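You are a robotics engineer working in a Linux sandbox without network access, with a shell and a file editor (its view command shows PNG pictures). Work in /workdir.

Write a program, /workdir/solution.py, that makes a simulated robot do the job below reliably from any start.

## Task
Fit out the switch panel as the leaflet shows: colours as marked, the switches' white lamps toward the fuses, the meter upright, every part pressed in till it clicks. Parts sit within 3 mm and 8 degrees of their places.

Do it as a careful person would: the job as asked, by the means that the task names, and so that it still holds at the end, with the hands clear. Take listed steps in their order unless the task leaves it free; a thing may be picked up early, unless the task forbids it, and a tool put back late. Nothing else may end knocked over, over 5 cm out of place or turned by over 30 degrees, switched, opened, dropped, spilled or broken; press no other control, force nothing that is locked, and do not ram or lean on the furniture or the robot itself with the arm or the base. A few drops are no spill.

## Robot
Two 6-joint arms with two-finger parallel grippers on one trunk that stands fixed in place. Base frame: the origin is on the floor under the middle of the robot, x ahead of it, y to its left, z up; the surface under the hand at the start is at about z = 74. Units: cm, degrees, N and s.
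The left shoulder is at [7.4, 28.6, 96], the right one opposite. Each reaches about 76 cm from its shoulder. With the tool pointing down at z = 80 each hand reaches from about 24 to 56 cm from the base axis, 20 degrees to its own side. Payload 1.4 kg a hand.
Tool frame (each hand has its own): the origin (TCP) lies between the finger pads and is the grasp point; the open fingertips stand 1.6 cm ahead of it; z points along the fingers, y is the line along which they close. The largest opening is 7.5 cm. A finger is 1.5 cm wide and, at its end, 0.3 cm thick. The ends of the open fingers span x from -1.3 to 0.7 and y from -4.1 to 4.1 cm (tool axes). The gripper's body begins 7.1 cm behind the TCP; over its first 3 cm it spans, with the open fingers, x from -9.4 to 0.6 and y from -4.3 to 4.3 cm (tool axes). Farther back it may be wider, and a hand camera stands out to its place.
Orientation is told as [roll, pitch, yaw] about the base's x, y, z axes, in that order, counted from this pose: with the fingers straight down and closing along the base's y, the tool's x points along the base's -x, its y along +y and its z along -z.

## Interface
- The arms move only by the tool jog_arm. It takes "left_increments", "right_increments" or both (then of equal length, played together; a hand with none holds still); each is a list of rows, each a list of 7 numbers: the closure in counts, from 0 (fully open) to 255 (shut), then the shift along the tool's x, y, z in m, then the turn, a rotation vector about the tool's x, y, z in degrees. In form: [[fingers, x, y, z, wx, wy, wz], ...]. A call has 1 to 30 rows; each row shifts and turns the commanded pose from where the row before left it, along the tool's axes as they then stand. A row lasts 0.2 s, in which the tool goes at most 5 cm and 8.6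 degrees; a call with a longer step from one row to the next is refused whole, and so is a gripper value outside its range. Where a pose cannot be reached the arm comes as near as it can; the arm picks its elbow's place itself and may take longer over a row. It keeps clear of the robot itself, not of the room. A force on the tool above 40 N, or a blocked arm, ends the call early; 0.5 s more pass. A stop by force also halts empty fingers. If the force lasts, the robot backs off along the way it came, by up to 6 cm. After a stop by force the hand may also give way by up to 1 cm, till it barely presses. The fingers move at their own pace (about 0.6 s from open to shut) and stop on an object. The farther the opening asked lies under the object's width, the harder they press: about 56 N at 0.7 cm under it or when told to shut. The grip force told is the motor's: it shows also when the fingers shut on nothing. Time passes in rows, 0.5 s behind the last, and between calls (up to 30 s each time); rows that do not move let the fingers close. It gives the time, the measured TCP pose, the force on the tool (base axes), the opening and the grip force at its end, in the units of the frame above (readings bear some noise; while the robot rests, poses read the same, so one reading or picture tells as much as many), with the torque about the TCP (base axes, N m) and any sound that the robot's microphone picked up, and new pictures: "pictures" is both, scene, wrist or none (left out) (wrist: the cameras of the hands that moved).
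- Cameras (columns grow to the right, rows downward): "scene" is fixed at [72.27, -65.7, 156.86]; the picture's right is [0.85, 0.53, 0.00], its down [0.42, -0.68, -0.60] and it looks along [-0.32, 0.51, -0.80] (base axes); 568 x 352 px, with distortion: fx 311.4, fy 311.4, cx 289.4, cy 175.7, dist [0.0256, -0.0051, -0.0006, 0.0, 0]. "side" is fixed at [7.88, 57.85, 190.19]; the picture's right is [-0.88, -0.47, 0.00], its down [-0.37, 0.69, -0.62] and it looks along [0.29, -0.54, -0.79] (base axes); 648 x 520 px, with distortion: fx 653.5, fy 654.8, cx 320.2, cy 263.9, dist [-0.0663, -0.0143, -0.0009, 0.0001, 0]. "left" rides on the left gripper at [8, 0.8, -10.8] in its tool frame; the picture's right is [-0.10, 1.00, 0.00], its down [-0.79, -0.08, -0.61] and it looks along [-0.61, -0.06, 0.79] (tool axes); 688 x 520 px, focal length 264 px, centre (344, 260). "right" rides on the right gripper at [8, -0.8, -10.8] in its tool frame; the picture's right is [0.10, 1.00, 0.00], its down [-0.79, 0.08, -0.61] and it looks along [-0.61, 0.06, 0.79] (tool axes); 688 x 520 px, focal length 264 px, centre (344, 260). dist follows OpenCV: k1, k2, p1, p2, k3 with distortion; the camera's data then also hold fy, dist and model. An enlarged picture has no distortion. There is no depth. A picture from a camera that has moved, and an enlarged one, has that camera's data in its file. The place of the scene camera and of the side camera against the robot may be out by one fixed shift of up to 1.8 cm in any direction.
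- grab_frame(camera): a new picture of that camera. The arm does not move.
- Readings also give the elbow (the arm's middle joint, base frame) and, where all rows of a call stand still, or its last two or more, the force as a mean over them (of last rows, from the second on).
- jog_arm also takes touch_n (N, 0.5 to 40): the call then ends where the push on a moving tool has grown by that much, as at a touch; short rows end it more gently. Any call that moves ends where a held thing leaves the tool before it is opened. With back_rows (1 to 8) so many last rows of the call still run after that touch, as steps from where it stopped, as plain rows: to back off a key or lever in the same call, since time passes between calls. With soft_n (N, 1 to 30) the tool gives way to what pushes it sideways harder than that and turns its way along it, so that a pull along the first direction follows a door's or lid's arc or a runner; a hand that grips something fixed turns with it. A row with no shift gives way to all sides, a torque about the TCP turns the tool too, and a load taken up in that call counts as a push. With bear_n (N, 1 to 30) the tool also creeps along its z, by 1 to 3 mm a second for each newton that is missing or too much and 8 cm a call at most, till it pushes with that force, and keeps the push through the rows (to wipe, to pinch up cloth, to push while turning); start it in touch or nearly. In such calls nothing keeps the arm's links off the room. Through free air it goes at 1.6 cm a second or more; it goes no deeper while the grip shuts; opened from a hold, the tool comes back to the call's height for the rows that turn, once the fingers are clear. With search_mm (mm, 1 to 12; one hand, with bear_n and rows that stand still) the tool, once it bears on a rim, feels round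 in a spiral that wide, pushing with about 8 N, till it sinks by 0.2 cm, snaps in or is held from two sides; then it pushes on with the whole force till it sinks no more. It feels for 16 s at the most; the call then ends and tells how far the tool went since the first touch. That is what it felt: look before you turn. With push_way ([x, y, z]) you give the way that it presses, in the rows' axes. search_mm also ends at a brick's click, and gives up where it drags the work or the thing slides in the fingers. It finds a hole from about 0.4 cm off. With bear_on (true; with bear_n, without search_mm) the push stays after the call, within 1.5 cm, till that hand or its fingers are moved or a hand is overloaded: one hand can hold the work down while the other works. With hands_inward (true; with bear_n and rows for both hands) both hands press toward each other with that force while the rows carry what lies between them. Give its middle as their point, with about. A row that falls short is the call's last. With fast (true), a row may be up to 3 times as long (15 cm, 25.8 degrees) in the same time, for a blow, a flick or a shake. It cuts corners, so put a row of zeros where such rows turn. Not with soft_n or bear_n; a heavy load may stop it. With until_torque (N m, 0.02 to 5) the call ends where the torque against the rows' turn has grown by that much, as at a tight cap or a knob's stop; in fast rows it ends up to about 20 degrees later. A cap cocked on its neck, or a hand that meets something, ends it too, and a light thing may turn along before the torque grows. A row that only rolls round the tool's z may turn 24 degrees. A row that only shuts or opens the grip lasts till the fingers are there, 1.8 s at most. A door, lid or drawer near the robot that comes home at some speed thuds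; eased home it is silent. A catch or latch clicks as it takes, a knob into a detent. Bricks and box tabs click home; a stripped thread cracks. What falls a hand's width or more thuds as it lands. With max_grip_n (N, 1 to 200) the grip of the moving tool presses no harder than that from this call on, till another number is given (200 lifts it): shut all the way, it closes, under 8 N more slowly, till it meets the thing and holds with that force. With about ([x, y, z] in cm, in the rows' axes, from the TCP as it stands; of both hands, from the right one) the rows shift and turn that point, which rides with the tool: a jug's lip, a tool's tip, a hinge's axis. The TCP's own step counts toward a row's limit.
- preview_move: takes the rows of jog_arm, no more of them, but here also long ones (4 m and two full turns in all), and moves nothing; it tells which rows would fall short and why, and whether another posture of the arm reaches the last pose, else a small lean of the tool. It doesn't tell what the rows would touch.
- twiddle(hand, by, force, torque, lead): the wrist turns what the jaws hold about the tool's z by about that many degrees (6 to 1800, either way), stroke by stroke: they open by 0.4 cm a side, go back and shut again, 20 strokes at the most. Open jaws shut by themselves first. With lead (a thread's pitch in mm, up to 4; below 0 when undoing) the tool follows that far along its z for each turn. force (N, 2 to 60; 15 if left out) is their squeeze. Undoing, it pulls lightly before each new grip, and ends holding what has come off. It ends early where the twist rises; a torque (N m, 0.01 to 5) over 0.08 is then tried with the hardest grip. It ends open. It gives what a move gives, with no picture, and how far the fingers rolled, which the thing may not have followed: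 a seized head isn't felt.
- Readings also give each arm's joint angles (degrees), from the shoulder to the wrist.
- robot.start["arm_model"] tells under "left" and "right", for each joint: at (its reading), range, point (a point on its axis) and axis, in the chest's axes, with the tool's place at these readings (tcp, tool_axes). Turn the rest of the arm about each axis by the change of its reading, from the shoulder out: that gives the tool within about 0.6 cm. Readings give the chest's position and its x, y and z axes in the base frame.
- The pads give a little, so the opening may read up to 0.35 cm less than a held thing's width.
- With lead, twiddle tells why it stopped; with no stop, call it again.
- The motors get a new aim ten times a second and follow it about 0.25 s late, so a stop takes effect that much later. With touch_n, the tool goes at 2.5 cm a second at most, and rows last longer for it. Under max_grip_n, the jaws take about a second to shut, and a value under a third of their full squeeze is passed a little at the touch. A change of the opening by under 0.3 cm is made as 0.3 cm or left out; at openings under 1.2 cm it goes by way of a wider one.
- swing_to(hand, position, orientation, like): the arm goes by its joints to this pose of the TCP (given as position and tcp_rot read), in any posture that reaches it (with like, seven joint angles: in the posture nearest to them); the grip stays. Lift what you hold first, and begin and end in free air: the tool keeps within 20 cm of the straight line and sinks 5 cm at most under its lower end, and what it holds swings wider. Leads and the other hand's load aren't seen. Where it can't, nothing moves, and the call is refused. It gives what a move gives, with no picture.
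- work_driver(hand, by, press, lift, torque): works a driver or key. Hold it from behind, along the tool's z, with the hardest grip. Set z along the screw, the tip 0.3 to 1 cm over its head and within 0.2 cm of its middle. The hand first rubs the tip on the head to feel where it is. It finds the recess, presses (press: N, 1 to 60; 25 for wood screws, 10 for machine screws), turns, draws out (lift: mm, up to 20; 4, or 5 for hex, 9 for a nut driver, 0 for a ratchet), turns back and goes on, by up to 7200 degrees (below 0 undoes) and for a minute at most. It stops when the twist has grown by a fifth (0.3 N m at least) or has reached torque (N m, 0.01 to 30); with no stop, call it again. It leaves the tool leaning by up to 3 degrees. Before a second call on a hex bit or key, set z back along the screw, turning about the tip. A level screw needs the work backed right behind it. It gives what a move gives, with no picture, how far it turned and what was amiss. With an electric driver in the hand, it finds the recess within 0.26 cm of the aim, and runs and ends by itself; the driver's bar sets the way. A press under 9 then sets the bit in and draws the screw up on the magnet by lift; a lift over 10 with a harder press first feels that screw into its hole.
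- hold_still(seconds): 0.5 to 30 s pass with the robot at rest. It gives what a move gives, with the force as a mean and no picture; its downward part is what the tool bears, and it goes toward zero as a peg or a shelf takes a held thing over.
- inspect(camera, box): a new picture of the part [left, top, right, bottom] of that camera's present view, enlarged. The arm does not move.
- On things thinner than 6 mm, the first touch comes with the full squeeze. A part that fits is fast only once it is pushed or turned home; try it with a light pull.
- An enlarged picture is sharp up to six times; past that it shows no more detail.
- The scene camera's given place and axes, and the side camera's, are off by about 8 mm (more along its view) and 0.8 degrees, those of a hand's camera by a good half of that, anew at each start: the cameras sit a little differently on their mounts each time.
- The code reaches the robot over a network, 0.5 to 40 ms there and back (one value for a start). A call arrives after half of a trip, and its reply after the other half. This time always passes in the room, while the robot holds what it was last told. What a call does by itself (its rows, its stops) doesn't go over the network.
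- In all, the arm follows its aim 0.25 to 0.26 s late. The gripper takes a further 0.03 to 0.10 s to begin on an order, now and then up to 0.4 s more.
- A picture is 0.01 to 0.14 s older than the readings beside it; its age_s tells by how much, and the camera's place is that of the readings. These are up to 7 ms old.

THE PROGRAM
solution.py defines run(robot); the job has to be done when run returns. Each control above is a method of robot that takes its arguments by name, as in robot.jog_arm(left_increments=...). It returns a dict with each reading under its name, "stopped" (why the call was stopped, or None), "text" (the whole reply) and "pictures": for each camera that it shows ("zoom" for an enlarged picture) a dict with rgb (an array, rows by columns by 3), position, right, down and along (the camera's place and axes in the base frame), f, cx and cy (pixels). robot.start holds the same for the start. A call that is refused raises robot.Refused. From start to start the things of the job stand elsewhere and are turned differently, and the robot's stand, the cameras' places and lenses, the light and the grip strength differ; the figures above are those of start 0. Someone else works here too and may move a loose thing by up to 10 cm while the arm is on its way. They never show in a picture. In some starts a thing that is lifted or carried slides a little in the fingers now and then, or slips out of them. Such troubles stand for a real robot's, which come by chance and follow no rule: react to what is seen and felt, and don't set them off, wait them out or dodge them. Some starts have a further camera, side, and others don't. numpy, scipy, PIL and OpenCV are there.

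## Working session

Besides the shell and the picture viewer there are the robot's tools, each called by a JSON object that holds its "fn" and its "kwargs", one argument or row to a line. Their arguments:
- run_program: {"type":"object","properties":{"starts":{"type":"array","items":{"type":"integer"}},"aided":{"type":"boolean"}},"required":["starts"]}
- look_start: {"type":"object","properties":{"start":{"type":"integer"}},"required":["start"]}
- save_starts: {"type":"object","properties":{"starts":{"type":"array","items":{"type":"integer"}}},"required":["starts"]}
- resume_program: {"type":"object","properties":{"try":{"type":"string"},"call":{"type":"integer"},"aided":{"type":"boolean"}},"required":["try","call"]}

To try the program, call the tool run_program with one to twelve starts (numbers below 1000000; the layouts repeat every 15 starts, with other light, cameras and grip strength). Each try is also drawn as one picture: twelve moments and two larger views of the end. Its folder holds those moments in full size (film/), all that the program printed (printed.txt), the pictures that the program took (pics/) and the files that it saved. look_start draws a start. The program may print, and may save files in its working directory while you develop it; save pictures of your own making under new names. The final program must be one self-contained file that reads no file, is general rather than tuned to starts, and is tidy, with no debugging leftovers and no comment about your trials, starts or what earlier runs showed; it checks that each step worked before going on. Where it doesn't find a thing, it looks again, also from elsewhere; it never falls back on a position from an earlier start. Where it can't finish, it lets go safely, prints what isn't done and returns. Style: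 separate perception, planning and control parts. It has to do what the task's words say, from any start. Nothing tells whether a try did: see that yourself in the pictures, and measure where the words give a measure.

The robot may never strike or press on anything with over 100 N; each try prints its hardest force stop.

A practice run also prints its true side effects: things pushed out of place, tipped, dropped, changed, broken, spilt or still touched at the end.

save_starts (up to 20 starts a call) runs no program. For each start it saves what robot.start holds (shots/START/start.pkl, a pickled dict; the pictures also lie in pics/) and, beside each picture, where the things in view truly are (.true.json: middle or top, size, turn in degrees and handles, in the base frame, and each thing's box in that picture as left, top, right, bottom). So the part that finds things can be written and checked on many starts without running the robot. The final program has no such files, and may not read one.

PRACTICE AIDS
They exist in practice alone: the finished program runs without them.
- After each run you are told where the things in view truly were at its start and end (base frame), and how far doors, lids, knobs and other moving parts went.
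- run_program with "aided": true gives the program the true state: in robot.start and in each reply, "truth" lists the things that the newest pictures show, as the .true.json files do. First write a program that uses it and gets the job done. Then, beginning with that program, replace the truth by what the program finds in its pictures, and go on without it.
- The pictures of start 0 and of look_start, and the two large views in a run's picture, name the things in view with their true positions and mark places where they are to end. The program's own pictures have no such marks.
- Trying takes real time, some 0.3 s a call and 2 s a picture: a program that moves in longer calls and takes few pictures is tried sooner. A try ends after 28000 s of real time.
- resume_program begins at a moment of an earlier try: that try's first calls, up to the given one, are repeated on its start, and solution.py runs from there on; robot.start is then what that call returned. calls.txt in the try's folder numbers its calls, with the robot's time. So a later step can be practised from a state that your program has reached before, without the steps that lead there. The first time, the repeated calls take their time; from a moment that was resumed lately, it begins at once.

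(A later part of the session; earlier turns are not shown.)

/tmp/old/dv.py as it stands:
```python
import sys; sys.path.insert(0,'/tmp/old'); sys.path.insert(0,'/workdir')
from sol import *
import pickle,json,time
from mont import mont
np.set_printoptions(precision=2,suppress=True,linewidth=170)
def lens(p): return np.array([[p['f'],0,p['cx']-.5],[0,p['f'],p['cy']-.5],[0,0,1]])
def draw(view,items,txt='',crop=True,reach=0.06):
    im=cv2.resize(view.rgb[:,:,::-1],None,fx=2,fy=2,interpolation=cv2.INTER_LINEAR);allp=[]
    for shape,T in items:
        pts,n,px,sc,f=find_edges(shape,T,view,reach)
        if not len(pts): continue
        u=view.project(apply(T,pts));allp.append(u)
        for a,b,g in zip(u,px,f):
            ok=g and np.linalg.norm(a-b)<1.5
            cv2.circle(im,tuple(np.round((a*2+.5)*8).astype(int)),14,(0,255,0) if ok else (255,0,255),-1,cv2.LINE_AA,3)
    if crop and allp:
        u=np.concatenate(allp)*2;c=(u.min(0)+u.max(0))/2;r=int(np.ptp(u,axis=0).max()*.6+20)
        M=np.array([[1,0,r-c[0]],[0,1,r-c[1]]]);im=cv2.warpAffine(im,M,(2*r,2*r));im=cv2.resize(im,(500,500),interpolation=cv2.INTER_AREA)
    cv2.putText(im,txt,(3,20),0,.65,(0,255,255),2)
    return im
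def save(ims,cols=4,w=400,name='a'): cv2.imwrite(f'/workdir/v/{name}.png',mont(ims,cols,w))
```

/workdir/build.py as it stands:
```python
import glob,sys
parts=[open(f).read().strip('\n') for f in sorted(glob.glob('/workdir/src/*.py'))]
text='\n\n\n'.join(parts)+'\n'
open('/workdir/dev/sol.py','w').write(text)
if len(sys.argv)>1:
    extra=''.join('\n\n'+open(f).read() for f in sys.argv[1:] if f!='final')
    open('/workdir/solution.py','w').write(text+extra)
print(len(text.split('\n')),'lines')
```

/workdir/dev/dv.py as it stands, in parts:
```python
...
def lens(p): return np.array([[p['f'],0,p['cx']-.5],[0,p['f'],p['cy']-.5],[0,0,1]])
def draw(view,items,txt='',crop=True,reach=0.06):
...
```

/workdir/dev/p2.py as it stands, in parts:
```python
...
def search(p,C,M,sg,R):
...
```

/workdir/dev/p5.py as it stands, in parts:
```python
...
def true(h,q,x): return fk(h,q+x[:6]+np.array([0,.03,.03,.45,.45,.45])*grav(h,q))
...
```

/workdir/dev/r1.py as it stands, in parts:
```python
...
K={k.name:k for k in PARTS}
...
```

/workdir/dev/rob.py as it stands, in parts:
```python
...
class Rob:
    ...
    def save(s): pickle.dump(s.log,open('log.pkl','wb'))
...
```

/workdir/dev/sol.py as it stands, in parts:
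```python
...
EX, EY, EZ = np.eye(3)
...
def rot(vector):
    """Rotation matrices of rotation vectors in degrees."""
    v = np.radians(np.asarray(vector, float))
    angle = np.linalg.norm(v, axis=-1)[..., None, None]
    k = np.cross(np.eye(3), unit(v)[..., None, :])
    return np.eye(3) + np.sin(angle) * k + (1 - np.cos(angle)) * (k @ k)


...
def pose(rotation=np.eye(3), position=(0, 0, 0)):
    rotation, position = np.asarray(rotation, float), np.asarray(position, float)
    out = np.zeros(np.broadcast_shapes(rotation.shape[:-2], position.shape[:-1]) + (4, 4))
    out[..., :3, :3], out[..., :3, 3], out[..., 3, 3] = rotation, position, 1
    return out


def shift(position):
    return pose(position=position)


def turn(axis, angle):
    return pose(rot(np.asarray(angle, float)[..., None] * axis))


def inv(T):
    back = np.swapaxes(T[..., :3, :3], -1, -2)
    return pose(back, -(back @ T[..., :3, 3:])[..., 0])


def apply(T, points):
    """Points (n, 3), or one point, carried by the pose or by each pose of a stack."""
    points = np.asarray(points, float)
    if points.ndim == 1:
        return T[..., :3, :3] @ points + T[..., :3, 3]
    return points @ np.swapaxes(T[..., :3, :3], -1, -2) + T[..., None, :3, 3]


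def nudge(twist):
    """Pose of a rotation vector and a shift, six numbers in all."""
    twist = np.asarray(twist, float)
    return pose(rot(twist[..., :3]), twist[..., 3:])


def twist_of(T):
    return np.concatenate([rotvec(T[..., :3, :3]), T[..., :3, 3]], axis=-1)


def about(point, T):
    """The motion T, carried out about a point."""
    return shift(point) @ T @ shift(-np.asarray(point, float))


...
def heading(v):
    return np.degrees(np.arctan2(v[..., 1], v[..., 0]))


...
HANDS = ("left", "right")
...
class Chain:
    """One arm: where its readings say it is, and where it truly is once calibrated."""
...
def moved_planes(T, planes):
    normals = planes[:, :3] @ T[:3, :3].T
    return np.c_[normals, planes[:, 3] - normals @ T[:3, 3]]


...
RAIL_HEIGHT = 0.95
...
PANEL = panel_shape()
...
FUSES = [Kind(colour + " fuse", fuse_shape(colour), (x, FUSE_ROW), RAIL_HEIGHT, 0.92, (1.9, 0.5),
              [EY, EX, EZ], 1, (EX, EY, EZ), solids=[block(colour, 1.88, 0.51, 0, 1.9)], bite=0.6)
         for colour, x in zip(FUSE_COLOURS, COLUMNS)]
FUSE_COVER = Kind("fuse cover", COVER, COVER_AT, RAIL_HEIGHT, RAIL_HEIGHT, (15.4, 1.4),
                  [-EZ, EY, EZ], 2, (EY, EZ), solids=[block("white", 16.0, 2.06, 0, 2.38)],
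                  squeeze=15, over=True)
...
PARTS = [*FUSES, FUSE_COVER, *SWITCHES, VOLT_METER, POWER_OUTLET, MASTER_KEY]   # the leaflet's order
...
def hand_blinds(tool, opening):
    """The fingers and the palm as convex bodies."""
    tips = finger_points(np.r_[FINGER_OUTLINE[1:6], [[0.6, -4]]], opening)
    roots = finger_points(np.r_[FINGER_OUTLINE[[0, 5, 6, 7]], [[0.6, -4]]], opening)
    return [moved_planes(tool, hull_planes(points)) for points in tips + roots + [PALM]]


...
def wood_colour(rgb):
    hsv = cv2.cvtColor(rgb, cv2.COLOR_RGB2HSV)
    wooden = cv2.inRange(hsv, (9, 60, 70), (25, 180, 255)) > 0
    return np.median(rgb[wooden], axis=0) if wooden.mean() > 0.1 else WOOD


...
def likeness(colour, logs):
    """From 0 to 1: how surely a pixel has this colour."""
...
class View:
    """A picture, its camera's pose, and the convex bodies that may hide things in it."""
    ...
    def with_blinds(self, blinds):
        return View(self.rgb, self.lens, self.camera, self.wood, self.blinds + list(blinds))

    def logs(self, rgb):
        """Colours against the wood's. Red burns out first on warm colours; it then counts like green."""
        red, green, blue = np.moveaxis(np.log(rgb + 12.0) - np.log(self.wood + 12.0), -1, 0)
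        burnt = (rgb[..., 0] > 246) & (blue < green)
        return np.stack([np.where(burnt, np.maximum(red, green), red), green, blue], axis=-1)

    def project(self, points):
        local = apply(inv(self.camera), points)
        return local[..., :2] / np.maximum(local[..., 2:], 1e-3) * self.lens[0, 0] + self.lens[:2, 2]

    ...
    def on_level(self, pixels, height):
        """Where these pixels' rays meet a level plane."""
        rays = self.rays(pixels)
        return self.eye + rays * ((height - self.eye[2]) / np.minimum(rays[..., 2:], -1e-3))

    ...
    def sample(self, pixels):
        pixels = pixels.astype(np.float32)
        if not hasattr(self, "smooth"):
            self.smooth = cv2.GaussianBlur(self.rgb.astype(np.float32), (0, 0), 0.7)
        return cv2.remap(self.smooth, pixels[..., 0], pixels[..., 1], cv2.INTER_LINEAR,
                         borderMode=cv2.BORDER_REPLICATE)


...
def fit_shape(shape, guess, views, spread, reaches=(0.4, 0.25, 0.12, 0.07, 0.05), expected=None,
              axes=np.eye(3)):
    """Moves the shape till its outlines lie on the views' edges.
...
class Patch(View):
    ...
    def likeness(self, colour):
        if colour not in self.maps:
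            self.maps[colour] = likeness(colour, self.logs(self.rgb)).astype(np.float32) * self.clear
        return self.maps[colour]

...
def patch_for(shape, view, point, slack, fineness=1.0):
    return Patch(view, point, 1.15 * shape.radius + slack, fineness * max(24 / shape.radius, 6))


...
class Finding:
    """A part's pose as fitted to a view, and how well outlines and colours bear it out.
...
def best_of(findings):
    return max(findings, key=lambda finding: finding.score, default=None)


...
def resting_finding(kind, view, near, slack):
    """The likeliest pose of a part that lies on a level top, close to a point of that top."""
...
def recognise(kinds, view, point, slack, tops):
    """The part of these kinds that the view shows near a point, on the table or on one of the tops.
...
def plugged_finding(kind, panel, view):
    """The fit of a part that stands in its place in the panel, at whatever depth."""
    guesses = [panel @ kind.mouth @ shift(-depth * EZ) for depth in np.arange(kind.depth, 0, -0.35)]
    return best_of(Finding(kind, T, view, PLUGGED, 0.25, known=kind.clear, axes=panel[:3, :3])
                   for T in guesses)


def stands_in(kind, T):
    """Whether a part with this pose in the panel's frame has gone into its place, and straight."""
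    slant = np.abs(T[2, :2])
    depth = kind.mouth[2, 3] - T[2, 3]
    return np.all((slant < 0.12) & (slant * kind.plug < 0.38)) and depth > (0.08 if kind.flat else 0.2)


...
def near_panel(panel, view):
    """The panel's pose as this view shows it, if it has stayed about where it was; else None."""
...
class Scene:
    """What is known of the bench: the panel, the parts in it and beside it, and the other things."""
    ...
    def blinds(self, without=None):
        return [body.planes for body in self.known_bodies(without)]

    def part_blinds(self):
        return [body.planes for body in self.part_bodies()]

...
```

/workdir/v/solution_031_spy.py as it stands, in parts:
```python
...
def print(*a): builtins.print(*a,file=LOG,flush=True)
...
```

```bash
cd /workdir && python3 build.py && cat > dev/rp.py <<'EOF'
from dv import *
import glob
ST=pickle.load(open('/workdir/shots/0/start.pkl','rb'))
MOUNT={h:Chain(ST,h).mount for h in HANDS}
KIND={k.name:k for k in PARTS}
def true_panel(n):
    for f in glob.glob(f'/workdir/shots/{n%15}/pics/*scene.true.json')+glob.glob(f'/workdir/shots/{n%15}/*scene.true.json'):
        for t in json.load(open(f)):
            if t['name']=='switch panel' or 'panel' in t['name']:
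                return t
def load(run,n,hand='right',opening=3):
    f=glob.glob(f'/workdir/runs/{run}/pics/{n:03d}_*.png')[0];p=json.load(open(f[:-4]+'.json'))
    rgb=cv2.imread(f)[:,:,::-1].copy();cam=pose(np.array([p['right'],p['down'],p['along']]).T,p['position'])
    u,_,vt=np.linalg.svd(cam[:3,:3]);cam[:3,:3]=u@vt
    first=sorted(glob.glob(f'/workdir/runs/{run}/pics/0[01]?_{hand}.png'))[1]
    wood=wood_colour(cv2.imread(first)[:,:,::-1].copy())
    tool=cam@inv(MOUNT[hand])
    return View(rgb,lens(p),cam,wood,hand_blinds(tool,opening)),tool
def fit_panel(v,guess,shape=PANEL):
    rng=np.random.default_rng(0);best=None
    for i in range(25):
        g=about(v.eye,nudge(np.r_[rng.normal(0,2.5,3),rng.normal(0,.6,3)]*(i>0)))@guess
        f=fit_shape(shape,g,[v],[6,6,6,3,3,3],(1.5,1,.7,.4,.25,.15,.08,.06))
        if best is None or f.share*min(f.count,200)>best.share*min(best.count,200): best=f
    return best
def levelled_view(v,P,P0):
    "the view moved so that the fitted panel P lies at P0"
    M=P0@inv(P);return View(v.rgb,v.lens,M@v.camera,v.wood,[moved_planes(M,b) for b in v.blinds])
EOF
cd dev && python3 -c "
from rp import *
print(glob.glob('/workdir/shots/8/*'),glob.glob('/workdir/shots/8/pics/*'))
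f=glob.glob('/workdir/shots/8/**/*scene.true.json',recursive=True)[0];print(open(f).read()[:1200])"
```

```text
2769 lines
['/workdir/shots/8/start.pkl', '/workdir/shots/8/pics'] ['/workdir/shots/8/pics/000_scene.png', '/workdir/shots/8/pics/000_left.json', '/workdir/shots/8/pics/000_left.png', '/workdir/shots/8/pics/000_side.true.json', '/workdir/shots/8/pics/000_scene.json', '/workdir/shots/8/pics/000_scene.true.json', '/workdir/shots/8/pics/000_right.true.json', '/workdir/shots/8/pics/000_right.png', '/workdir/shots/8/pics/000_left.true.json', '/workdir/shots/8/pics/000_side.json', '/workdir/shots/8/pics/000_right.json', '/workdir/shots/8/pics/000_side.png']
{"time_s": 0.0, "things": [{"name": "yellow panel switch", "centre": [54.7, 16.7, 75.2], "size": [2.4, 4.2, 3.5], "yaw": -10.0, "tilt": 84, "foot_top_z": [73.8, 76.5], "box": [377, 129, 393, 143]}, {"name": "orange panel fuse", "centre": [67.0, -18.0, 74.2], "size": [1.9, 0.5, 1.9], "yaw": -142.0, "tilt": 90, "foot_top_z": [74.0, 74.5], "box": [375, 230, 384, 237]}, {"name": "blue panel switch", "centre": [49.8, 7.1, 75.2], "size": [2.4, 4.2, 3.5], "yaw": 44.0, "tilt": 84, "foot_top_z": [73.8, 76.5], "box": [349, 140, 365, 156]}, {"name": "red panel fuse", "centre": [43.2, -37.6, 74.2], "size": [1.9, 0.5, 1.9], "yaw": -180.0, "tilt": 90, "foot_top_z": [74.0, 74.5], "box": [245, 244, 255, 253]}, {"name": "green panel switch", "centre": [42.5, 20.5, 75.2], "size": [2.4, 4.2, 3.5], "yaw": -76.0, "tilt": 84, "foot_top_z": [73.8, 76.5], "box": [346, 111, 361, 124]}, {"name": "blue panel fuse", "centre": [49.0, -52.6, 74.2], "size": [1.9, 0.5, 1.9], "yaw": 49.0, "tilt": 90, "foot_top_z": [74.0, 74.5], "box": [224, 311, 234, 322]}, {"name": "red panel switch", "centre": [39.1, 4.0, 75.2], "size": [2.4, 4.2, 3.5], "yaw":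 -42.0, "tilt": 84, "foot_top_z": [73.8, 76.5], "box": [312, 135, 327,
```

```bash
cd /workdir/dev && cat >> rp.py <<'EOF'
def panel_of(n):
    for t in json.load(open(f'/workdir/shots/{n%15}/pics/000_scene.true.json'))['things']:
        if max(t['size'])>25 and max(t['size'])<30 and t['size'][2]<6: return pose(rot(-90*EZ),[*t['centre'][:2],77.8])
EOF
cat > q1.py <<'EOF'
from rp import *
P0=panel_of(63);print(P0[:3,3]);K=FUSES[0];ims=[]
S=Scene();S.panel=P0;S.surveyed=True
out={}
for n,h in ((217,'right'),(219,'right'),(223,'right'),(228,'right'),(231,'right'),(235,'right'),(243,'left')):
    v,tool=load('032_start63',n,h)
    f=fit_panel(v,P0);w=levelled_view(v,f.pose,P0);out[n]=w
    print(n,round(f.share,2),f.count)
    rail=(P0[2,3]+RAIL_HEIGHT,moved_planes(P0,PANEL.solids[1].planes))
    near=apply(P0@K.mouth,[0,0,.3])
    for tops in (S.tops(),S.tops()+[rail]):
        t=time.time();r=recognise([K],w.with_blinds(S.blinds()),near,3.5,tops)
        print('  ',r and (round(r.share,2),round(r.support,2),round(r.in_sight,2),apply(inv(P0@K.mouth)@r.pose,K.shape.centre),r.pose[2,:3]),round(time.time()-t,1))
    ims.append(draw(w,[(PANEL,P0)]+([(K.shape,r.pose)] if r else []),str(n),crop=False))
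pickle.dump({n:(w.rgb,w.lens,w.camera,w.wood,w.blinds) for n,w in out.items()},open('q63.pkl','wb'))
save(ims,4,480)
EOF
python3 q1.py
```

```text
[ 48.5 -10.   77.8]
217 0.87 149
   None 1.5
   None 1.9
219 0.92 266
   None 0.8
   None 1.2
223 0.77 167
   None 0.8
   None 1.2
228 0.85 143
   None 0.7
   None 1.1
231 0.79 117
   None 0.8
   None 1.2
235 0.83 121
   None 0.7
   None 1.1
243 0.77 158
   None 0.8
   None 1.9
```

```bash
cd /workdir/dev && cat > q2.py <<'EOF'
from rp import *
P0=panel_of(63);K=FUSES[0];ims=[]
S=Scene();S.panel=P0;S.surveyed=True
for n,a in pickle.load(open('q63.pkl','rb')).items():
    w=View(*a);v=w.with_blinds(S.blinds())
    point=apply(P0@K.mouth,[0,0,.3]);height=P0[2,3]+RAIL_HEIGHT
    near=v.on_level(v.project(point),height+.6)-.6*EZ
    r=resting_finding(K,v,near,3.5+.3*K.shape.radius)
    print(n,r.sure,(round(r.share,2),round(r.support,2),round(r.in_sight,2),apply(inv(P0@K.mouth)@r.pose,K.shape.centre),r.pose[2,:3]))
    ims.append(draw(w,[(PANEL,P0)]+([(K.shape,r.pose)] if r else []),str(n),crop=False))
save(ims,4,480)
EOF
python3 q2.py
```

```text
217 False (np.float64(0.08), np.float32(-0.52), np.float64(1.0), array([ 1.  , -4.38,  0.93]), array([-1., -0.,  0.]))
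219 True (np.float64(0.99), np.float32(0.28), np.float64(0.98), array([-0.03, -0.86,  0.33]), array([ 0.  , -1.  , -0.03]))
223 True (np.float64(1.0), np.float32(0.57), np.float64(0.75), array([-0.05, -0.81,  0.23]), array([ 0.  , -1.  , -0.01]))
228 True (np.float64(0.99), np.float32(0.49), np.float64(0.98), array([ 0.  , -0.81,  0.29]), array([-0.  , -1.  , -0.01]))
231 True (np.float64(0.99), np.float32(0.67), np.float64(0.87), array([ 0.07, -0.8 ,  0.37]), array([ 0.01, -1.  , -0.01]))
235 False (np.float64(0.24), np.float32(-0.26), np.float64(0.83), array([-1.  , -4.06,  0.94]), array([-1.,  0., -0.]))
243 False (np.float64(0.11), np.float32(0.74), np.float64(0.21), array([ 5.44, -2.24,  0.26]), array([ 0., -1., -0.]))
```

View /workdir/v/a.png

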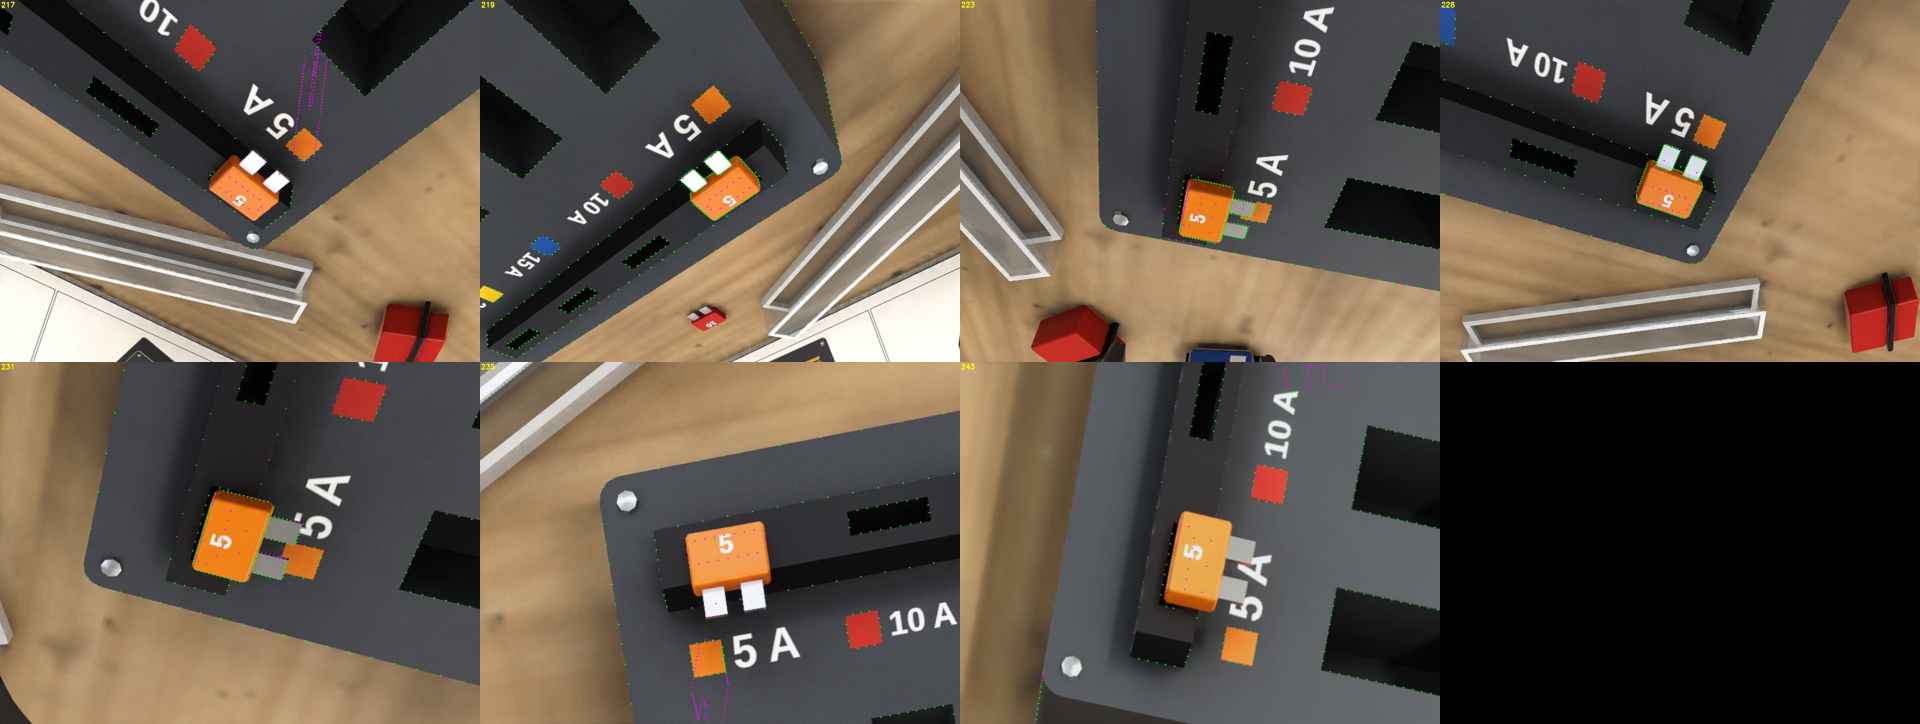

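```bash
cd /workdir/dev && cat > q3.py <<'EOF'
from rp import *
P0=panel_of(53);K=FUSE_COVER;ims=[]
S=Scene();S.panel=P0;S.surveyed=True;S.fitted={k:k.seat for k in FUSES}
out={}
for n,o in ((547,3.3),(549,3.3),(551,3.3),(573,0),(575,0),(577,0),(601,0),(603,0)):
    v,tool=load('032_start53',n,'right',o)
    f=fit_panel(v.with_blinds([]),P0);w=levelled_view(v,f.pose,P0);out[n]=w
    v=w.with_blinds(S.blinds())
    r=plugged_finding(K,P0,v)
    print(n,round(f.share,2),f.count,'|',r.sure,round(r.share,2),round(r.support,2),twist_of(inv(P0@K.seat)@r.pose),stands_in(K,inv(P0)@r.pose))
    ims.append(draw(v,[(K.shape,r.pose)],str(n)))
    fs=[Finding(K,P0@K.seat@shift([.6*s,0,.47])@turn(EY,3.4*s),v,[4,4,2,.4,.12,.8],.25,known=True,axes=P0[:3,:3]) for s in (-1,1)]
    for r in fs: print('      ',r.sure,round(r.share,2),round(r.support,2),twist_of(inv(P0@K.seat)@r.pose))
    ims.append(draw(v,[(K.shape,best_of(fs).pose)],str(n)))
pickle.dump({n:(w.rgb,w.lens,w.camera,w.wood,w.blinds) for n,w in out.items()},open('q53.pkl','wb'))
save(ims[:12],4,480)
EOF
python3 q3.py
```

```text
547 0.79 497 | True 0.93 0.36 [ 1.23  2.31 -0.22  0.45  0.04  0.56] False
       True 0.8 0.28 [ 1.35  0.91 -0.3  -0.48  0.05  0.54]
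       True 0.94 0.32 [ 0.64  3.34 -0.13  0.5   0.02  0.59]
549 0.77 573 | True 0.81 0.28 [-0.21  0.97 -1.44  0.03 -0.1   0.77] False
       False 0.64 0.14 [ 0.13 -2.52 -3.35 -0.58 -0.21  1.04]
       True 0.98 0.36 [-0.33  3.46 -0.02  0.48 -0.02  0.58]
551 0.61 342 | True 0.73 0.11 [ 0.3   1.11 -2.3   0.17  0.06  0.53] True
       False 0.65 0.03 [ 0.24 -1.15 -4.04 -0.29  0.19  0.4 ]
       True 0.95 0.22 [ 0.25  3.09 -0.4   0.51 -0.03  0.61]
573 0.76 555 | True 0.87 0.46 [-0.16  1.74 -1.37  0.41  0.    0.59] False
       False 0.63 0.3 [ 0.12 -0.62 -3.42 -0.03  0.38  0.15]
       True 0.87 0.46 [-0.23  3.6   0.04  0.52 -0.    0.57]
575 0.49 271 | True 0.88 0.57 [-0.58  2.91 -0.32  0.47  0.02  0.55] False
       False 0.57 0.37 [-0.7   2.   -0.89 -0.22  0.02  0.57]
       True 0.89 0.58 [-0.48  3.66  0.17  0.5  -0.02  0.6 ]
577 0.62 367 | True 0.85 0.37 [-0.18  1.23 -1.21  0.05  0.07  0.49] True
       True 0.81 0.3 [ 0.15 -2.14 -2.91 -0.71  0.18  0.36]
       True 0.99 0.35 [-0.26  3.51 -0.05  0.54  0.01  0.57]
601 0.76 542 | True 0.89 0.53 [-0.16  2.28 -0.92  0.45  0.02  0.58] False
       False 0.56 0.36 [-0.14 -0.21 -3.06 -0.02  0.28  0.29]
       True 0.9 0.52 [-0.24  3.8   0.2   0.53  0.01  0.58]
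603 0.58 210 | True 0.73 0.34 [-2.17  0.51  0.33  0.28  0.33  0.67] True
       False 0.25 -0.54 [ 0.81 -6.56  1.99 -0.4   0.24 -0.03]
       False 0.41 -0.47 [ 0.62  5.11 -2.03  0.6  -0.21  0.96]
```

View /workdir/v/a.png

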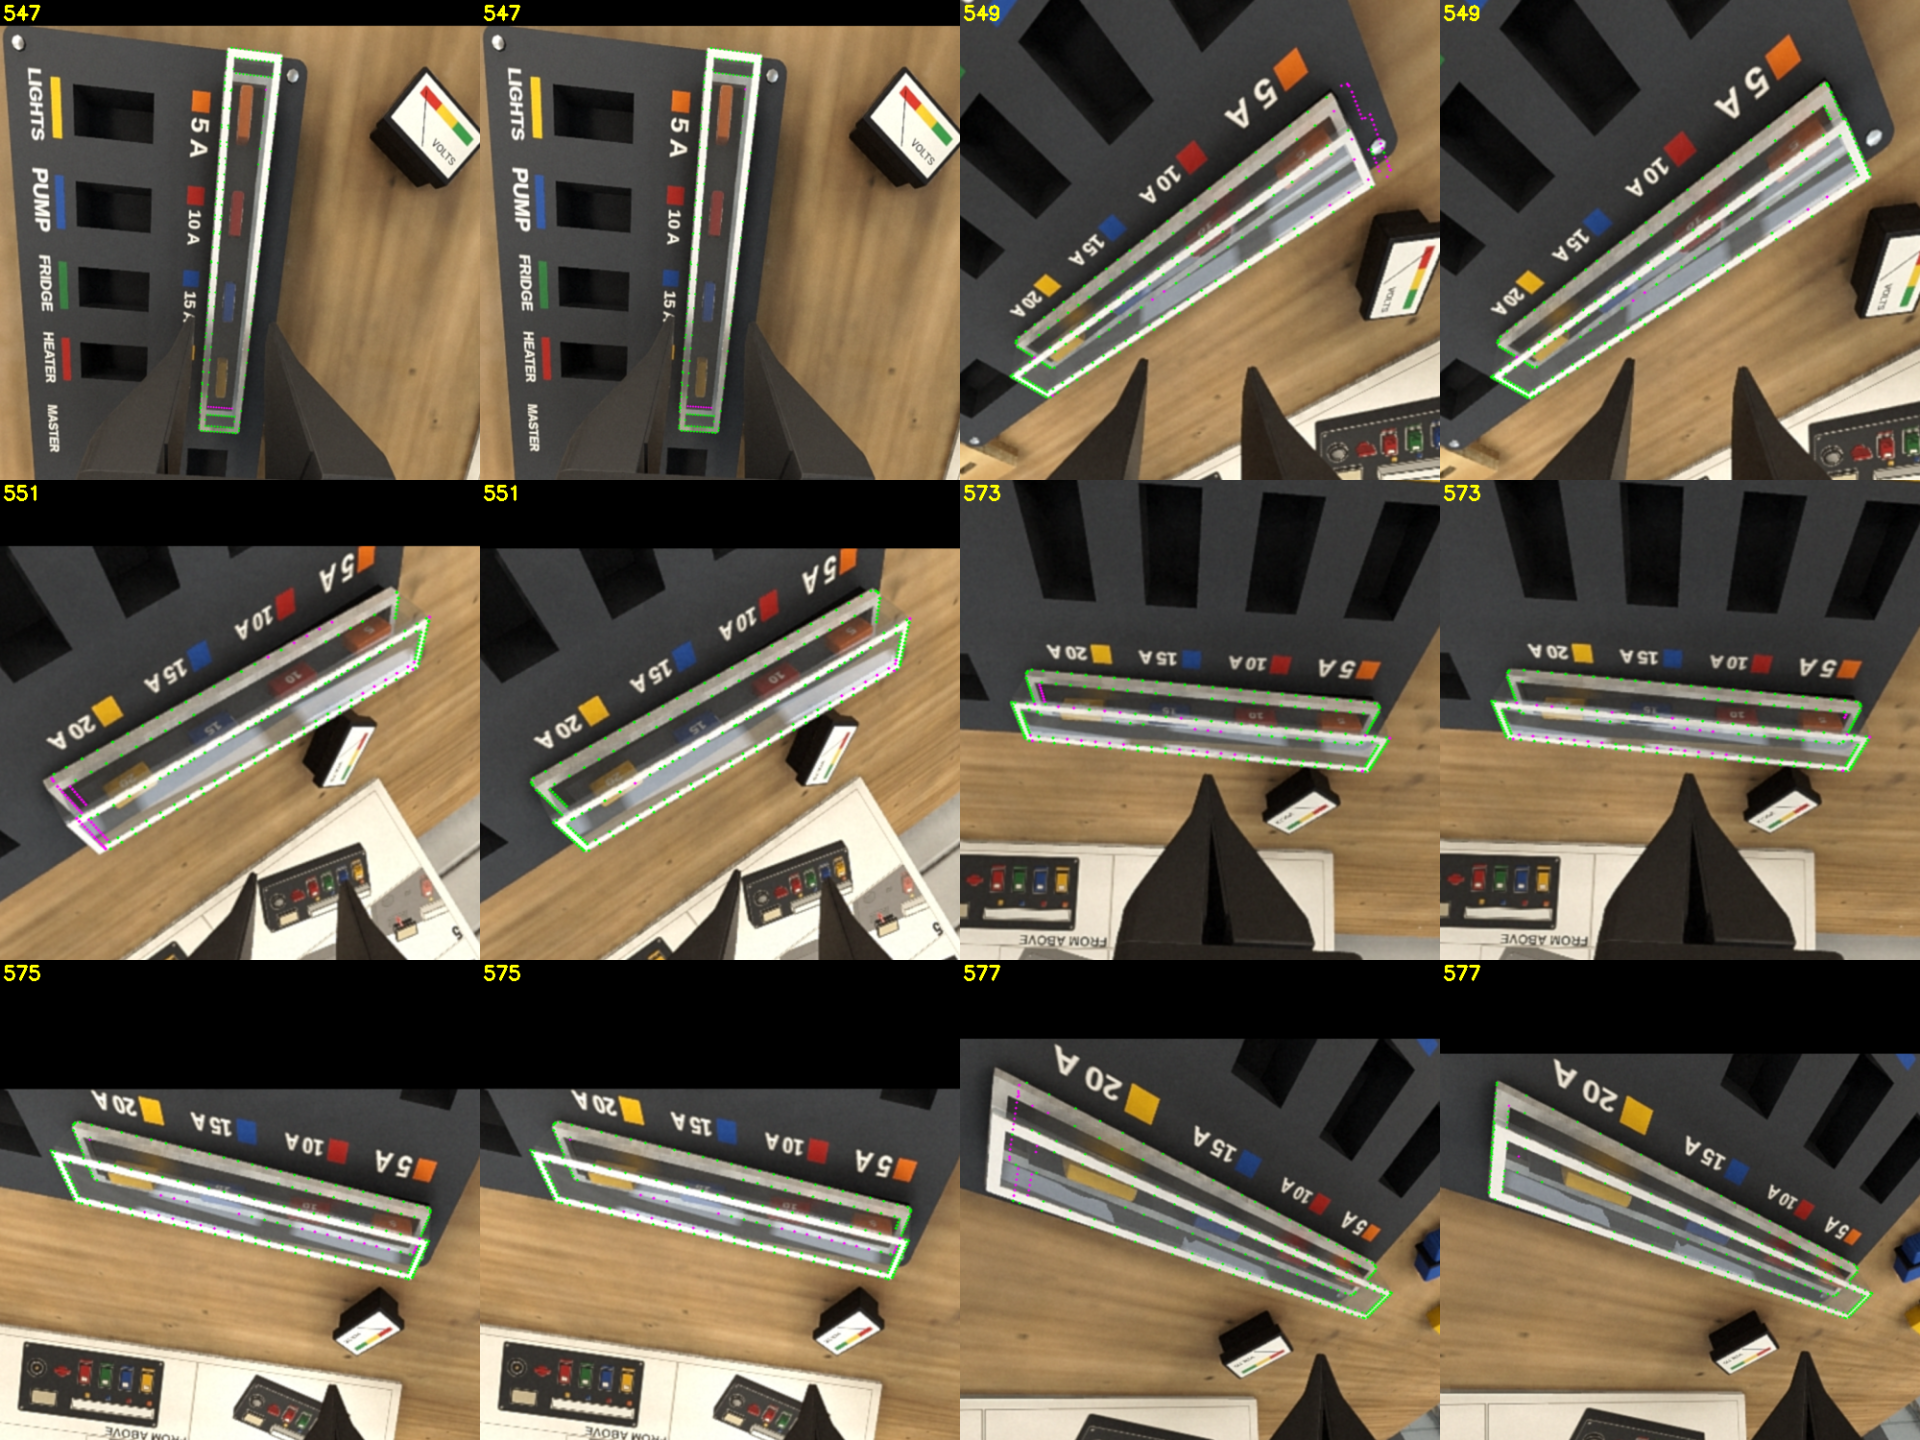

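```bash
cd /workdir && python3 - <<'EOF'
import re,glob,collections
for run in ('028','031'):
  cnt=collections.defaultdict(list)
  for d in sorted(glob.glob(f'runs/{run}_start*')):
    L=open(d+'/log.txt').read().split('\n');kind=None;n=0
    for l in L:
        m=re.search(r'STEP (\w+) (.*)',l)
        if m: kind=m.group(2).replace(' True','')
        if l.startswith('   press'): n+=1
        m=re.search(r'RESULT (.*) done=(\w+)',l)
        if m: cnt[m.group(1).split()[-1]].append(n if m.group(2)=='True' else -n);n=0
        if run=='031' and kind=='fuse cover' and ('-> enter' in l or ' plugg ' in l): print(d[-2:],l[:130])
  for k,v in cnt.items(): print(run,k,sorted(collections.Counter(v).items()))
EOF
```

```text
028 fuse [(0, 1), (1, 40), (2, 6), (3, 1)]
028 cover [(1, 11)]
028 switch [(0, 1), (1, 47)]
028 meter [(1, 12)]
028 outlet [(1, 12)]
028 key [(1, 12)]
40    -> enter [-1.  1.] depth0.80 rel[ 0.63  1.02  0.02 -0.36 -0.08 -0.88] lean47
40    f101 plugg fuse cover su0.41 sh0.85 in0.4 [-0.34  0.02  0.09 -0.09  0.    0.24] 
41    -> enter [-1.  1.] depth0.81 rel[ 3.71  0.61  0.2  -0.18  0.08 -0.87] lean30
41    f90 plugg fuse cover su0.36 sh0.97 in0.3 [-0.11 -0.26  0.    0.02 -0.01  0.16] 
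42    -> enter [-1.  1.] depth-0.03 rel[ 7.07  0.    0.06  0.28 -0.19 -0.02] lean19
42    -> enter [1. 1.] depth0.50 rel[ 6.59 -0.15  0.27  0.05  0.04 -0.54] lean20
42    f109 plugg fuse cover su0.59 sh0.99 in0.4 [-0.04 -0.2  -0.01 -0.03  0.02  0.19] 
43    -> enter [ 1. -1.] depth0.84 rel[ 0.11 -0.19 -0.28  0.12 -0.09 -0.9 ] lean24
43    f96 plugg fuse cover su-0.04 sh0.94 in1.0 [ 1.38 -0.57 -0.21 -0.02  0.01  0.2 ] 
44    -> enter [1. 1.] depth0.62 rel[ 7.05 -0.4  -0.31  0.1   0.02 -0.66] lean19
44    f149 plugg fuse cover su0.54 sh1.00 in0.4 [-0.36  0.01  0.12  0.02  0.    0.2 ] 
45    -> enter [-1.  1.] depth-0.01 rel[ 7.02  0.27 -0.06  0.12 -0.27 -0.04] lean25
45    -> enter [1. 1.] depth0.73 rel[ 6.53  0.27  0.17 -0.23  0.07 -0.79] lean25
45    f100 plugg fuse cover su0.18 sh0.97 in0.3 [-0.01 -0.1  -0.15 -0.03  0.03  0.21] 
46    -> enter [1. 1.] depth0.94 rel[ 0.37 -0.42  0.02  0.07 -0.05 -0.97] lean17
47    -> enter [1. 1.] depth0.90 rel[ 0.38 -0.6   0.11  0.05 -0.06 -0.94] lean17
47    f95 plugg fuse cover su0.36 sh0.98 in0.3 [-0.05  0.02  0.08  0.05 -0.02  0.2 ] 
48    -> enter [-1.  1.] depth0.81 rel[ 0.09  0.55 -0.25 -0.29  0.03 -0.88] lean42
48    f89 plugg fuse cover su0.39 sh0.97 in0.4 [-2.19  0.06 -0.02 -0.06 -0.11  0.24] 
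49    -> enter [-1.  1.] depth0.44 rel[ 6.82  0.28  0.18 -0.22 -0.03 -0.5 ] lean17
49    f140 plugg fuse cover su0.35 sh0.88 in1.0 [-0.19  0.    0.14 -0.01 -0.06  0.25] 
50    -> enter [-1.  1.] depth0.90 rel[ 0.44  0.36  0.11 -0.09 -0.07 -0.93] lean18
50    f109 plugg fuse cover su0.20 sh0.97 in0.3 [-0.12 -0.32  0.02 -0.   -0.    0.16] 
51    -> enter [1. 1.] depth0.75 rel[ 0.34 -0.16 -0.07 -0.02 -0.12 -0.79] lean12
51    f98 plugg fuse cover su0.21 sh0.98 in0.4 [-0.28  0.25 -0.07 -0.01 -0.01  0.19] 
031 fuse [(0, 1), (1, 41), (2, 5), (4, 1)]
031 cover [(0, 1), (1, 11)]
031 switch [(1, 48)]
031 meter [(1, 12)]
031 outlet [(1, 12)]
031 key [(1, 12)]
```

```bash
cd /workdir/dev && cat > q4.py <<'EOF'
from rp import *
P0=panel_of(53);K=FUSE_COVER;ims=[]
S=Scene();S.panel=P0;S.surveyed=True;S.fitted={k:k.seat for k in FUSES}
for n,o in ((536,2.0),(537,2.0)):
    v,tool=load('032_start53',n,'right',o)
    f=fit_panel(v,P0);w=levelled_view(v,f.pose,P0);M=P0@inv(f.pose)
    fs=[Finding(K,P0@K.mouth@shift([x,y,z]),w,[8,8,8,1,1,1],.7,known=True) for x in (-.6,0,.6) for y in (-.3,.3) for z in (1.8,2.4,3)]
    fs.sort(key=lambda f:-f.share)
    print(n,round(f.share,2),f.count,twist_of(inv(P0)@f.pose), np.sqrt(np.diag(np.linalg.inv(f.information))))
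    for r in fs[:4]: print('   ',round(r.share,2),twist_of(inv(P0@K.mouth)@r.pose),twist_of(inv(M@tool)@r.pose))
    ims.append(draw(w,[(PANEL,P0),(K.shape,fs[0].pose)],str(n),crop=False))
    blinds=S.part_blinds()+[moved_planes(fs[0].pose,K.hull)]
    for dx,dz in ((0,0),(.5,0),(-.5,0),(0,.3),(0,-.3)):
        p=near_panel(P0@shift([dx,0,dz]),w.with_blinds(blinds));print('     near',dx,dz,p is not None and twist_of(inv(P0)@p))
save(ims,2,700)
EOF
python3 q4.py
```

```text
536 0.75 506 [ 1.89 -0.22  4.9  -0.13  0.32 -0.83] [0.15 0.21 0.06 0.01 0.01 0.02]
    0.82 [ 1.15 -0.53 -0.12  0.13  0.12  1.85] [  0.74 156.29  -1.3    1.29   0.33   4.9 ]
    0.81 [ 0.61 -0.45 -0.11  0.13  0.11  1.85] [  0.6  156.38  -0.56   1.3    0.31   4.91]
    0.8 [ 0.65 -0.46 -0.12  0.13  0.11  1.85] [  0.6  156.36  -0.62   1.3    0.31   4.91]
    0.8 [ 0.58 -0.47 -0.11  0.13  0.11  1.85] [  0.59 156.36  -0.53   1.3    0.31   4.91]
     near 0 0 [-0.05 -0.03  0.02 -0.    0.    0.  ]
     near 0.5 0 [-0.07 -0.06  0.02 -0.    0.    0.  ]
     near -0.5 0 [-0.05 -0.04  0.02 -0.    0.    0.01]
     near 0 0.3 [-0.02 -0.07  0.02 -0.    0.01  0.01]
     near 0 -0.3 [-0.07  0.    0.01 -0.    0.   -0.  ]
537 0.73 444 [ 1.78 -0.26  4.9  -0.13  0.33 -0.82] [0.19 0.25 0.06 0.01 0.   0.02]
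    0.91 [ 2.03  0.74  0.09 -0.02  0.15  1.64] [  1.25 157.51  -2.3    1.35   0.36   5.17]
    0.91 [ 2.02  0.69  0.09 -0.02  0.15  1.65] [  1.25 157.47  -2.28   1.36   0.36   5.16]
    0.91 [ 2.01  0.64  0.09 -0.03  0.15  1.65] [  1.24 157.41  -2.27   1.36   0.36   5.15]
    0.91 [ 1.98  0.68  0.09 -0.02  0.15  1.65] [  1.24 157.46  -2.23   1.35   0.36   5.15]
     near 0 0 [ 0.01 -0.03  0.01 -0.    0.    0.  ]
     near 0.5 0 [ 0.01 -0.03  0.01 -0.    0.    0.  ]
     near -0.5 0 [ 0.01 -0.03  0.01 -0.    0.    0.  ]
     near 0 0.3 [ 0.06 -0.08  0.03 -0.    0.    0.01]
     near 0 -0.3 [-0.04  0.03  0.    0.   -0.   -0.01]
```

```bash
cd /workdir/dev && cat > q2.py <<'EOF'
from rp import *
P0=panel_of(63);K=FUSES[0];ims=[]
S=Scene();S.panel=P0;S.surveyed=True
for n,a in pickle.load(open('q63.pkl','rb')).items():
    w=View(*a);v=w.with_blinds(S.blinds())
    p=apply(P0@K.mouth,[.55,-.5,.51]);px=v.sample(v.project(p)[None,None])[0,0];l=v.logs(px)
    t=np.array([l[0]-l[1],l[2]-l[1]])
    point=apply(P0@K.mouth,[0,0,.3]);height=P0[2,3]+RAIL_HEIGHT
    near=v.on_level(v.project(point),height+.6)-.6*EZ
    pa=patch_for(K.shape,v,near+.25*EZ,3.9)
    print(n,px,v.wood,round(heading(t)),round(np.linalg.norm(t),2),likeness('orange',l),likeness('yellow',l),'clear',pa.clear[tuple(pa.project(p)[::-1].astype(int))])
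EOF
python3 q2.py; ls /workdir/dev; head -30 r1.py
```

```text
217 [247.17 145.58  74.47] [180. 146. 106.] -46 0.43 0.28215608752070326 0.0 clear 1.0
219 [249.17 145.3   71.73] [180. 146. 106.] -47 0.46 0.40808188809909435 0.0 clear 1.0
223 [237.5  127.95  25.58] [180. 146. 106.] -69 1.09 1.0 0.0 clear 1.0
228 [234.12 132.09  56.32] [180. 146. 106.] -53 0.57 0.8157326323581207 0.0 clear 0.0
231 [238.31 127.11  21.64] [180. 146. 106.] -71 1.19 0.9557298058564222 0.0 clear 1.0
235 [243.04 158.81  82.61] [180. 146. 106.] -55 0.36 0.2551340429292593 0.0 clear 1.0
243 [234.85 171.03  78.47] [178. 146. 104.] -74 0.41 0.26452414862877777 0.0 clear 1.0
C7.pkl
__pycache__
c1.py
cache.py
cache2.py
cal0.pkl
cal5.py
cal6.py
cal_0.pkl
cal_4.pkl
calx0.pkl
d1.py
dims.py
dv.py
ed.py
enters.py
f1.py
g1.py
k0.py
kin.py
lg.sh
log.py
mapd.py
names.py
p1.py
p2.py
p29.py
p3.py
p4.py
p5.py
p6.py
picks.py
picks2.py
plot.py
q1.py
q10.py
q11.py
q12.py
q2.py
q3.py
q4.py
q5.py
q53.pkl
q6.py
q63.pkl
q7.py
q8.py
q9.py
r1.py
r2.py
r3.py
r4.py
r5.py
rob.py
rp.py
seg.sh
show8.py
sol.py
spy.py
st.py
states
survey
sv.py
t1.py
t2.py
t3.py
t4.py
t5.py
truth.py
u1.py
u2.py
u3.py
x1.py
x2.py
x3.py
x3h.py
x4.py
x5.py
x6.py
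x7.py
y1.py
y10.py
y2.py
y3.py
y4.py
y5.py
y9.py
import sys,pickle,glob
sys.path.insert(0,'/workdir/dev')
exec(''.join(open(f).read()+'\n' for f in sorted(glob.glob('/workdir/src/*.py'))))
np.set_printoptions(precision=2,suppress=True,linewidth=190)
K={k.name:k for k in PARTS}
for n in (14,15,16,68,69,71,73,74,75,77,78,82,83):
    name,ks,pv,rest=pickle.load(open(f'/workdir/runs/031_start42/f{n:03d}.pkl','rb'))
    v=View(*pv);k=K[ks[0]];point,slack,tops=rest
    near=v.on_level(v.project(point),TABLE+.6)-.6*EZ
    f=resting_finding(k,v,near,slack+.3*k.shape.radius)
    c=v.project(apply(f.pose,[0,0,.9])).astype(int)
    px=v.rgb[c[1]-3:c[1]+3,c[0]-3:c[0]+3].reshape(-1,3)
    hsv=cv2.cvtColor(v.rgb,cv2.COLOR_RGB2HSV);m=(hsv[...,1]>190)&(hsv[...,2]>150)
    y=np.median(v.rgb[m],axis=0);L=v.logs(y)
    print(n,f.sure,round(f.support,2),round(f.share,2),round(f.in_sight,2),'yellow',y,'wood',v.wood,'med',np.median(v.rgb.reshape(-1,3),axis=0),'head',heading(np.array([L[0]-L[1],L[2]-L[1]])).round(),likeness('yellow',L).round(2))
```

```bash
cd /workdir && cat dev/cache2.py dev/log.py; ls dev/states dev/zooms; cat dev/y10.py | head -50; sed -n 60,104p src/f2_finding.py; cat dev/st.py
```

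```text
import os
KINDS={k.name:k for k in PARTS}
def start_number(robot):
    for s in range(15):
        st=pickle.load(open(f'/workdir/shots/{s}/start.pkl','rb'))
        if np.allclose(st['right_position'],robot.start['right_position'],atol=.05) and np.allclose(st['left_position'],robot.start['left_position'],atol=.05): return s
def restore(J,st,resumed=False):
    sc=J.scene;nm=lambda d:{KINDS[k]:v for k,v in d.items()}
    sc.panel,sc.loose,sc.fitted,sc.lost,sc.surveyed=st['panel'],nm(st['loose']),nm(st['fitted']),nm(st['lost']),True
    sc.others={s:T for s,T in zip((LEAFLET,WOODEN_BLOCK),st['others']) if T is not None}
    J.done={KINDS[k] for k in st['done']}
    for h,a in J.arms.items():
        d=st['arms'][h];a.chain.given_mount,a.chain.foot=d['given'],d['foot'];a.chain.set_errors(np.r_[d['errors'],np.zeros(len(a.chain.SPREAD)-len(d['errors']))]);a.wood=d['wood']
        if resumed:
            a.closure,a.aim=d['closure'],d['aim'];a.note(a.robot.start)
            if d['grip']: a.grip=Grip(KINDS[d['grip'][0]],*d['grip'][1:])
        else: a.reset_aim();a.move([PARKED[h]],settle=False)
    if resumed and st['active']: J.lookout.active=J.arms[st['active']]
_survey=Job.survey
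def _quick(J):
    s=start_number(J.arms['left'].robot);f=f'/workdir/dev/states/{s}.pkl'
    if os.path.exists(f): print('cached',s);restore(J,pickle.load(open(f,'rb')))
    else: _survey(J)
Job.survey=_quick
import pickle,time,builtins
np.set_printoptions(precision=2,suppress=True,linewidth=190)
LOG=open('log.txt','w')
def print(*a): builtins.print(*a,file=LOG,flush=True)
def pack(v): return (v.rgb,v.lens,v.camera,v.wood,v.blinds)
dev/states:
0.pkl
12.pkl
2.pkl
4.pkl
5.pkl
7.pkl
def _work(J):
    if J.attempt(J.survey):
        for k in FUSES: J.fit(k)
    J.attempt(J.lookout.park);return []
Job.work=_work

def find_wooden_block(views, blinds):
    """The pose of the wooden block, from its row of dark slots in wide views; or None."""
    height = TABLE + WOODEN_BLOCK.high[2]
    logs, seen = map(np.array, zip(*[level_map(view, height, blinds) for view in views]))
    dark = (ramp(logs[..., 1], 0.1, -0.6) * seen).sum(axis=0) / np.maximum(seen.sum(axis=0), 1)

    def pattern(x, y):
        points = np.stack([x, y, np.ones_like(x)], axis=-1)
        top, *slots = [(points @ prism.planes[:4, [0, 1, 3]].T).max(axis=-1) < 0
                       for prism in WOODEN_BLOCK.prisms]
        slots = np.any(slots, axis=0)
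        rest = (top & ~slots) * (1 + 9 * (np.abs(y) < 0.3))
        return slots / slots.sum() - 1.5 * rest / rest.sum()

    score, T = best_placement(dark, pattern, 10, np.arange(0, 360, 2.0))
    return T if score > 0.2 else None


def find_blobs(view, colours, blinds):
    """Where a wide view shows these colours: the colour, the place, whether it lies amid wood."""
    logs = view.logs(cv2.GaussianBlur(view.rgb.astype(np.float32), (0, 0), 0.7))
    view, wooden = view.with_blinds(blinds), likeness("timber", logs)
    blobs = []
    for colour in sorted(colours):
        pixels = np.argwhere(likeness(colour, logs) > 0.4)[:, ::-1]
        points = view.on_level(pixels, TABLE + 0.6)
        x, y, _ = points.T
        kept = (x > MAP_X[0]) & (x < MAP_X[-1]) & (y > MAP_Y[0]) & (y < MAP_Y[-1])
        kept[kept] = view.shows(points[kept], grown=0.3)
        pixels, points = pixels[kept], points[kept]
        mask = np.zeros(view.rgb.shape[:2], np.uint8)
        mask[pixels[:, 1], pixels[:, 0]] = 1
        labels = cv2.connectedComponents(cv2.dilate(mask, np.ones((5, 5))))[1]
        depths = apply(inv(view.camera), points)[:, 2]
        areas = depths ** 3 / np.linalg.norm(points - view.eye, axis=1) / view.lens[0, 0] ** 2
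        owners = labels[pixels[:, 1], pixels[:, 0]]
        for label in np.unique(owners):
            area, spot = areas[owners == label].sum(), points[owners == label]
            if (0.2 if colour in TINTS else 1.5) < area < 70 and np.ptp(spot, axis=0).max() < 24:
                inner, outer = (cv2.dilate(np.uint8(labels == label), np.ones((n, n))) for n in (9, 17))
                blobs.append((area, colour, spot.mean(axis=0), wooden[outer > inner].mean() > 0.3))
    return [blob[1:] for blob in sorted(blobs, key=lambda blob: (blob[1] not in TINTS, -blob[0]))]


from dv import *
np.set_printoptions(precision=2,suppress=True,linewidth=190)
KINDS={k.name:k for k in PARTS}
def load(run,call):
    S=pickle.load(open(f'/workdir/runs/{run}/states.pkl','rb'));st=S[max(c for c in S if c<=call)]
    s0=pickle.load(open(f'/workdir/shots/{int(run.split("start")[1])%15}/start.pkl','rb'));ch=[Chain(s0,h) for h in HANDS]
    for c in ch:
        d=st['arms'][c.hand];c.given_mount,c.foot=d['given'],d['foot'];c.set_errors(d['errors'])
    sc=Scene();nm=lambda d:{KINDS[k]:v for k,v in d.items()}
    sc.panel,sc.loose,sc.fitted,sc.lost,sc.surveyed=st['panel'],nm(st['loose']),nm(st['fitted']),nm(st['lost']),True
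    sc.others={s:T for s,T in zip((LEAFLET,WOODEN_BLOCK),st['others']) if T is not None}
    return ch,scls: cannot access 'dev/zooms': No such file or directory
```

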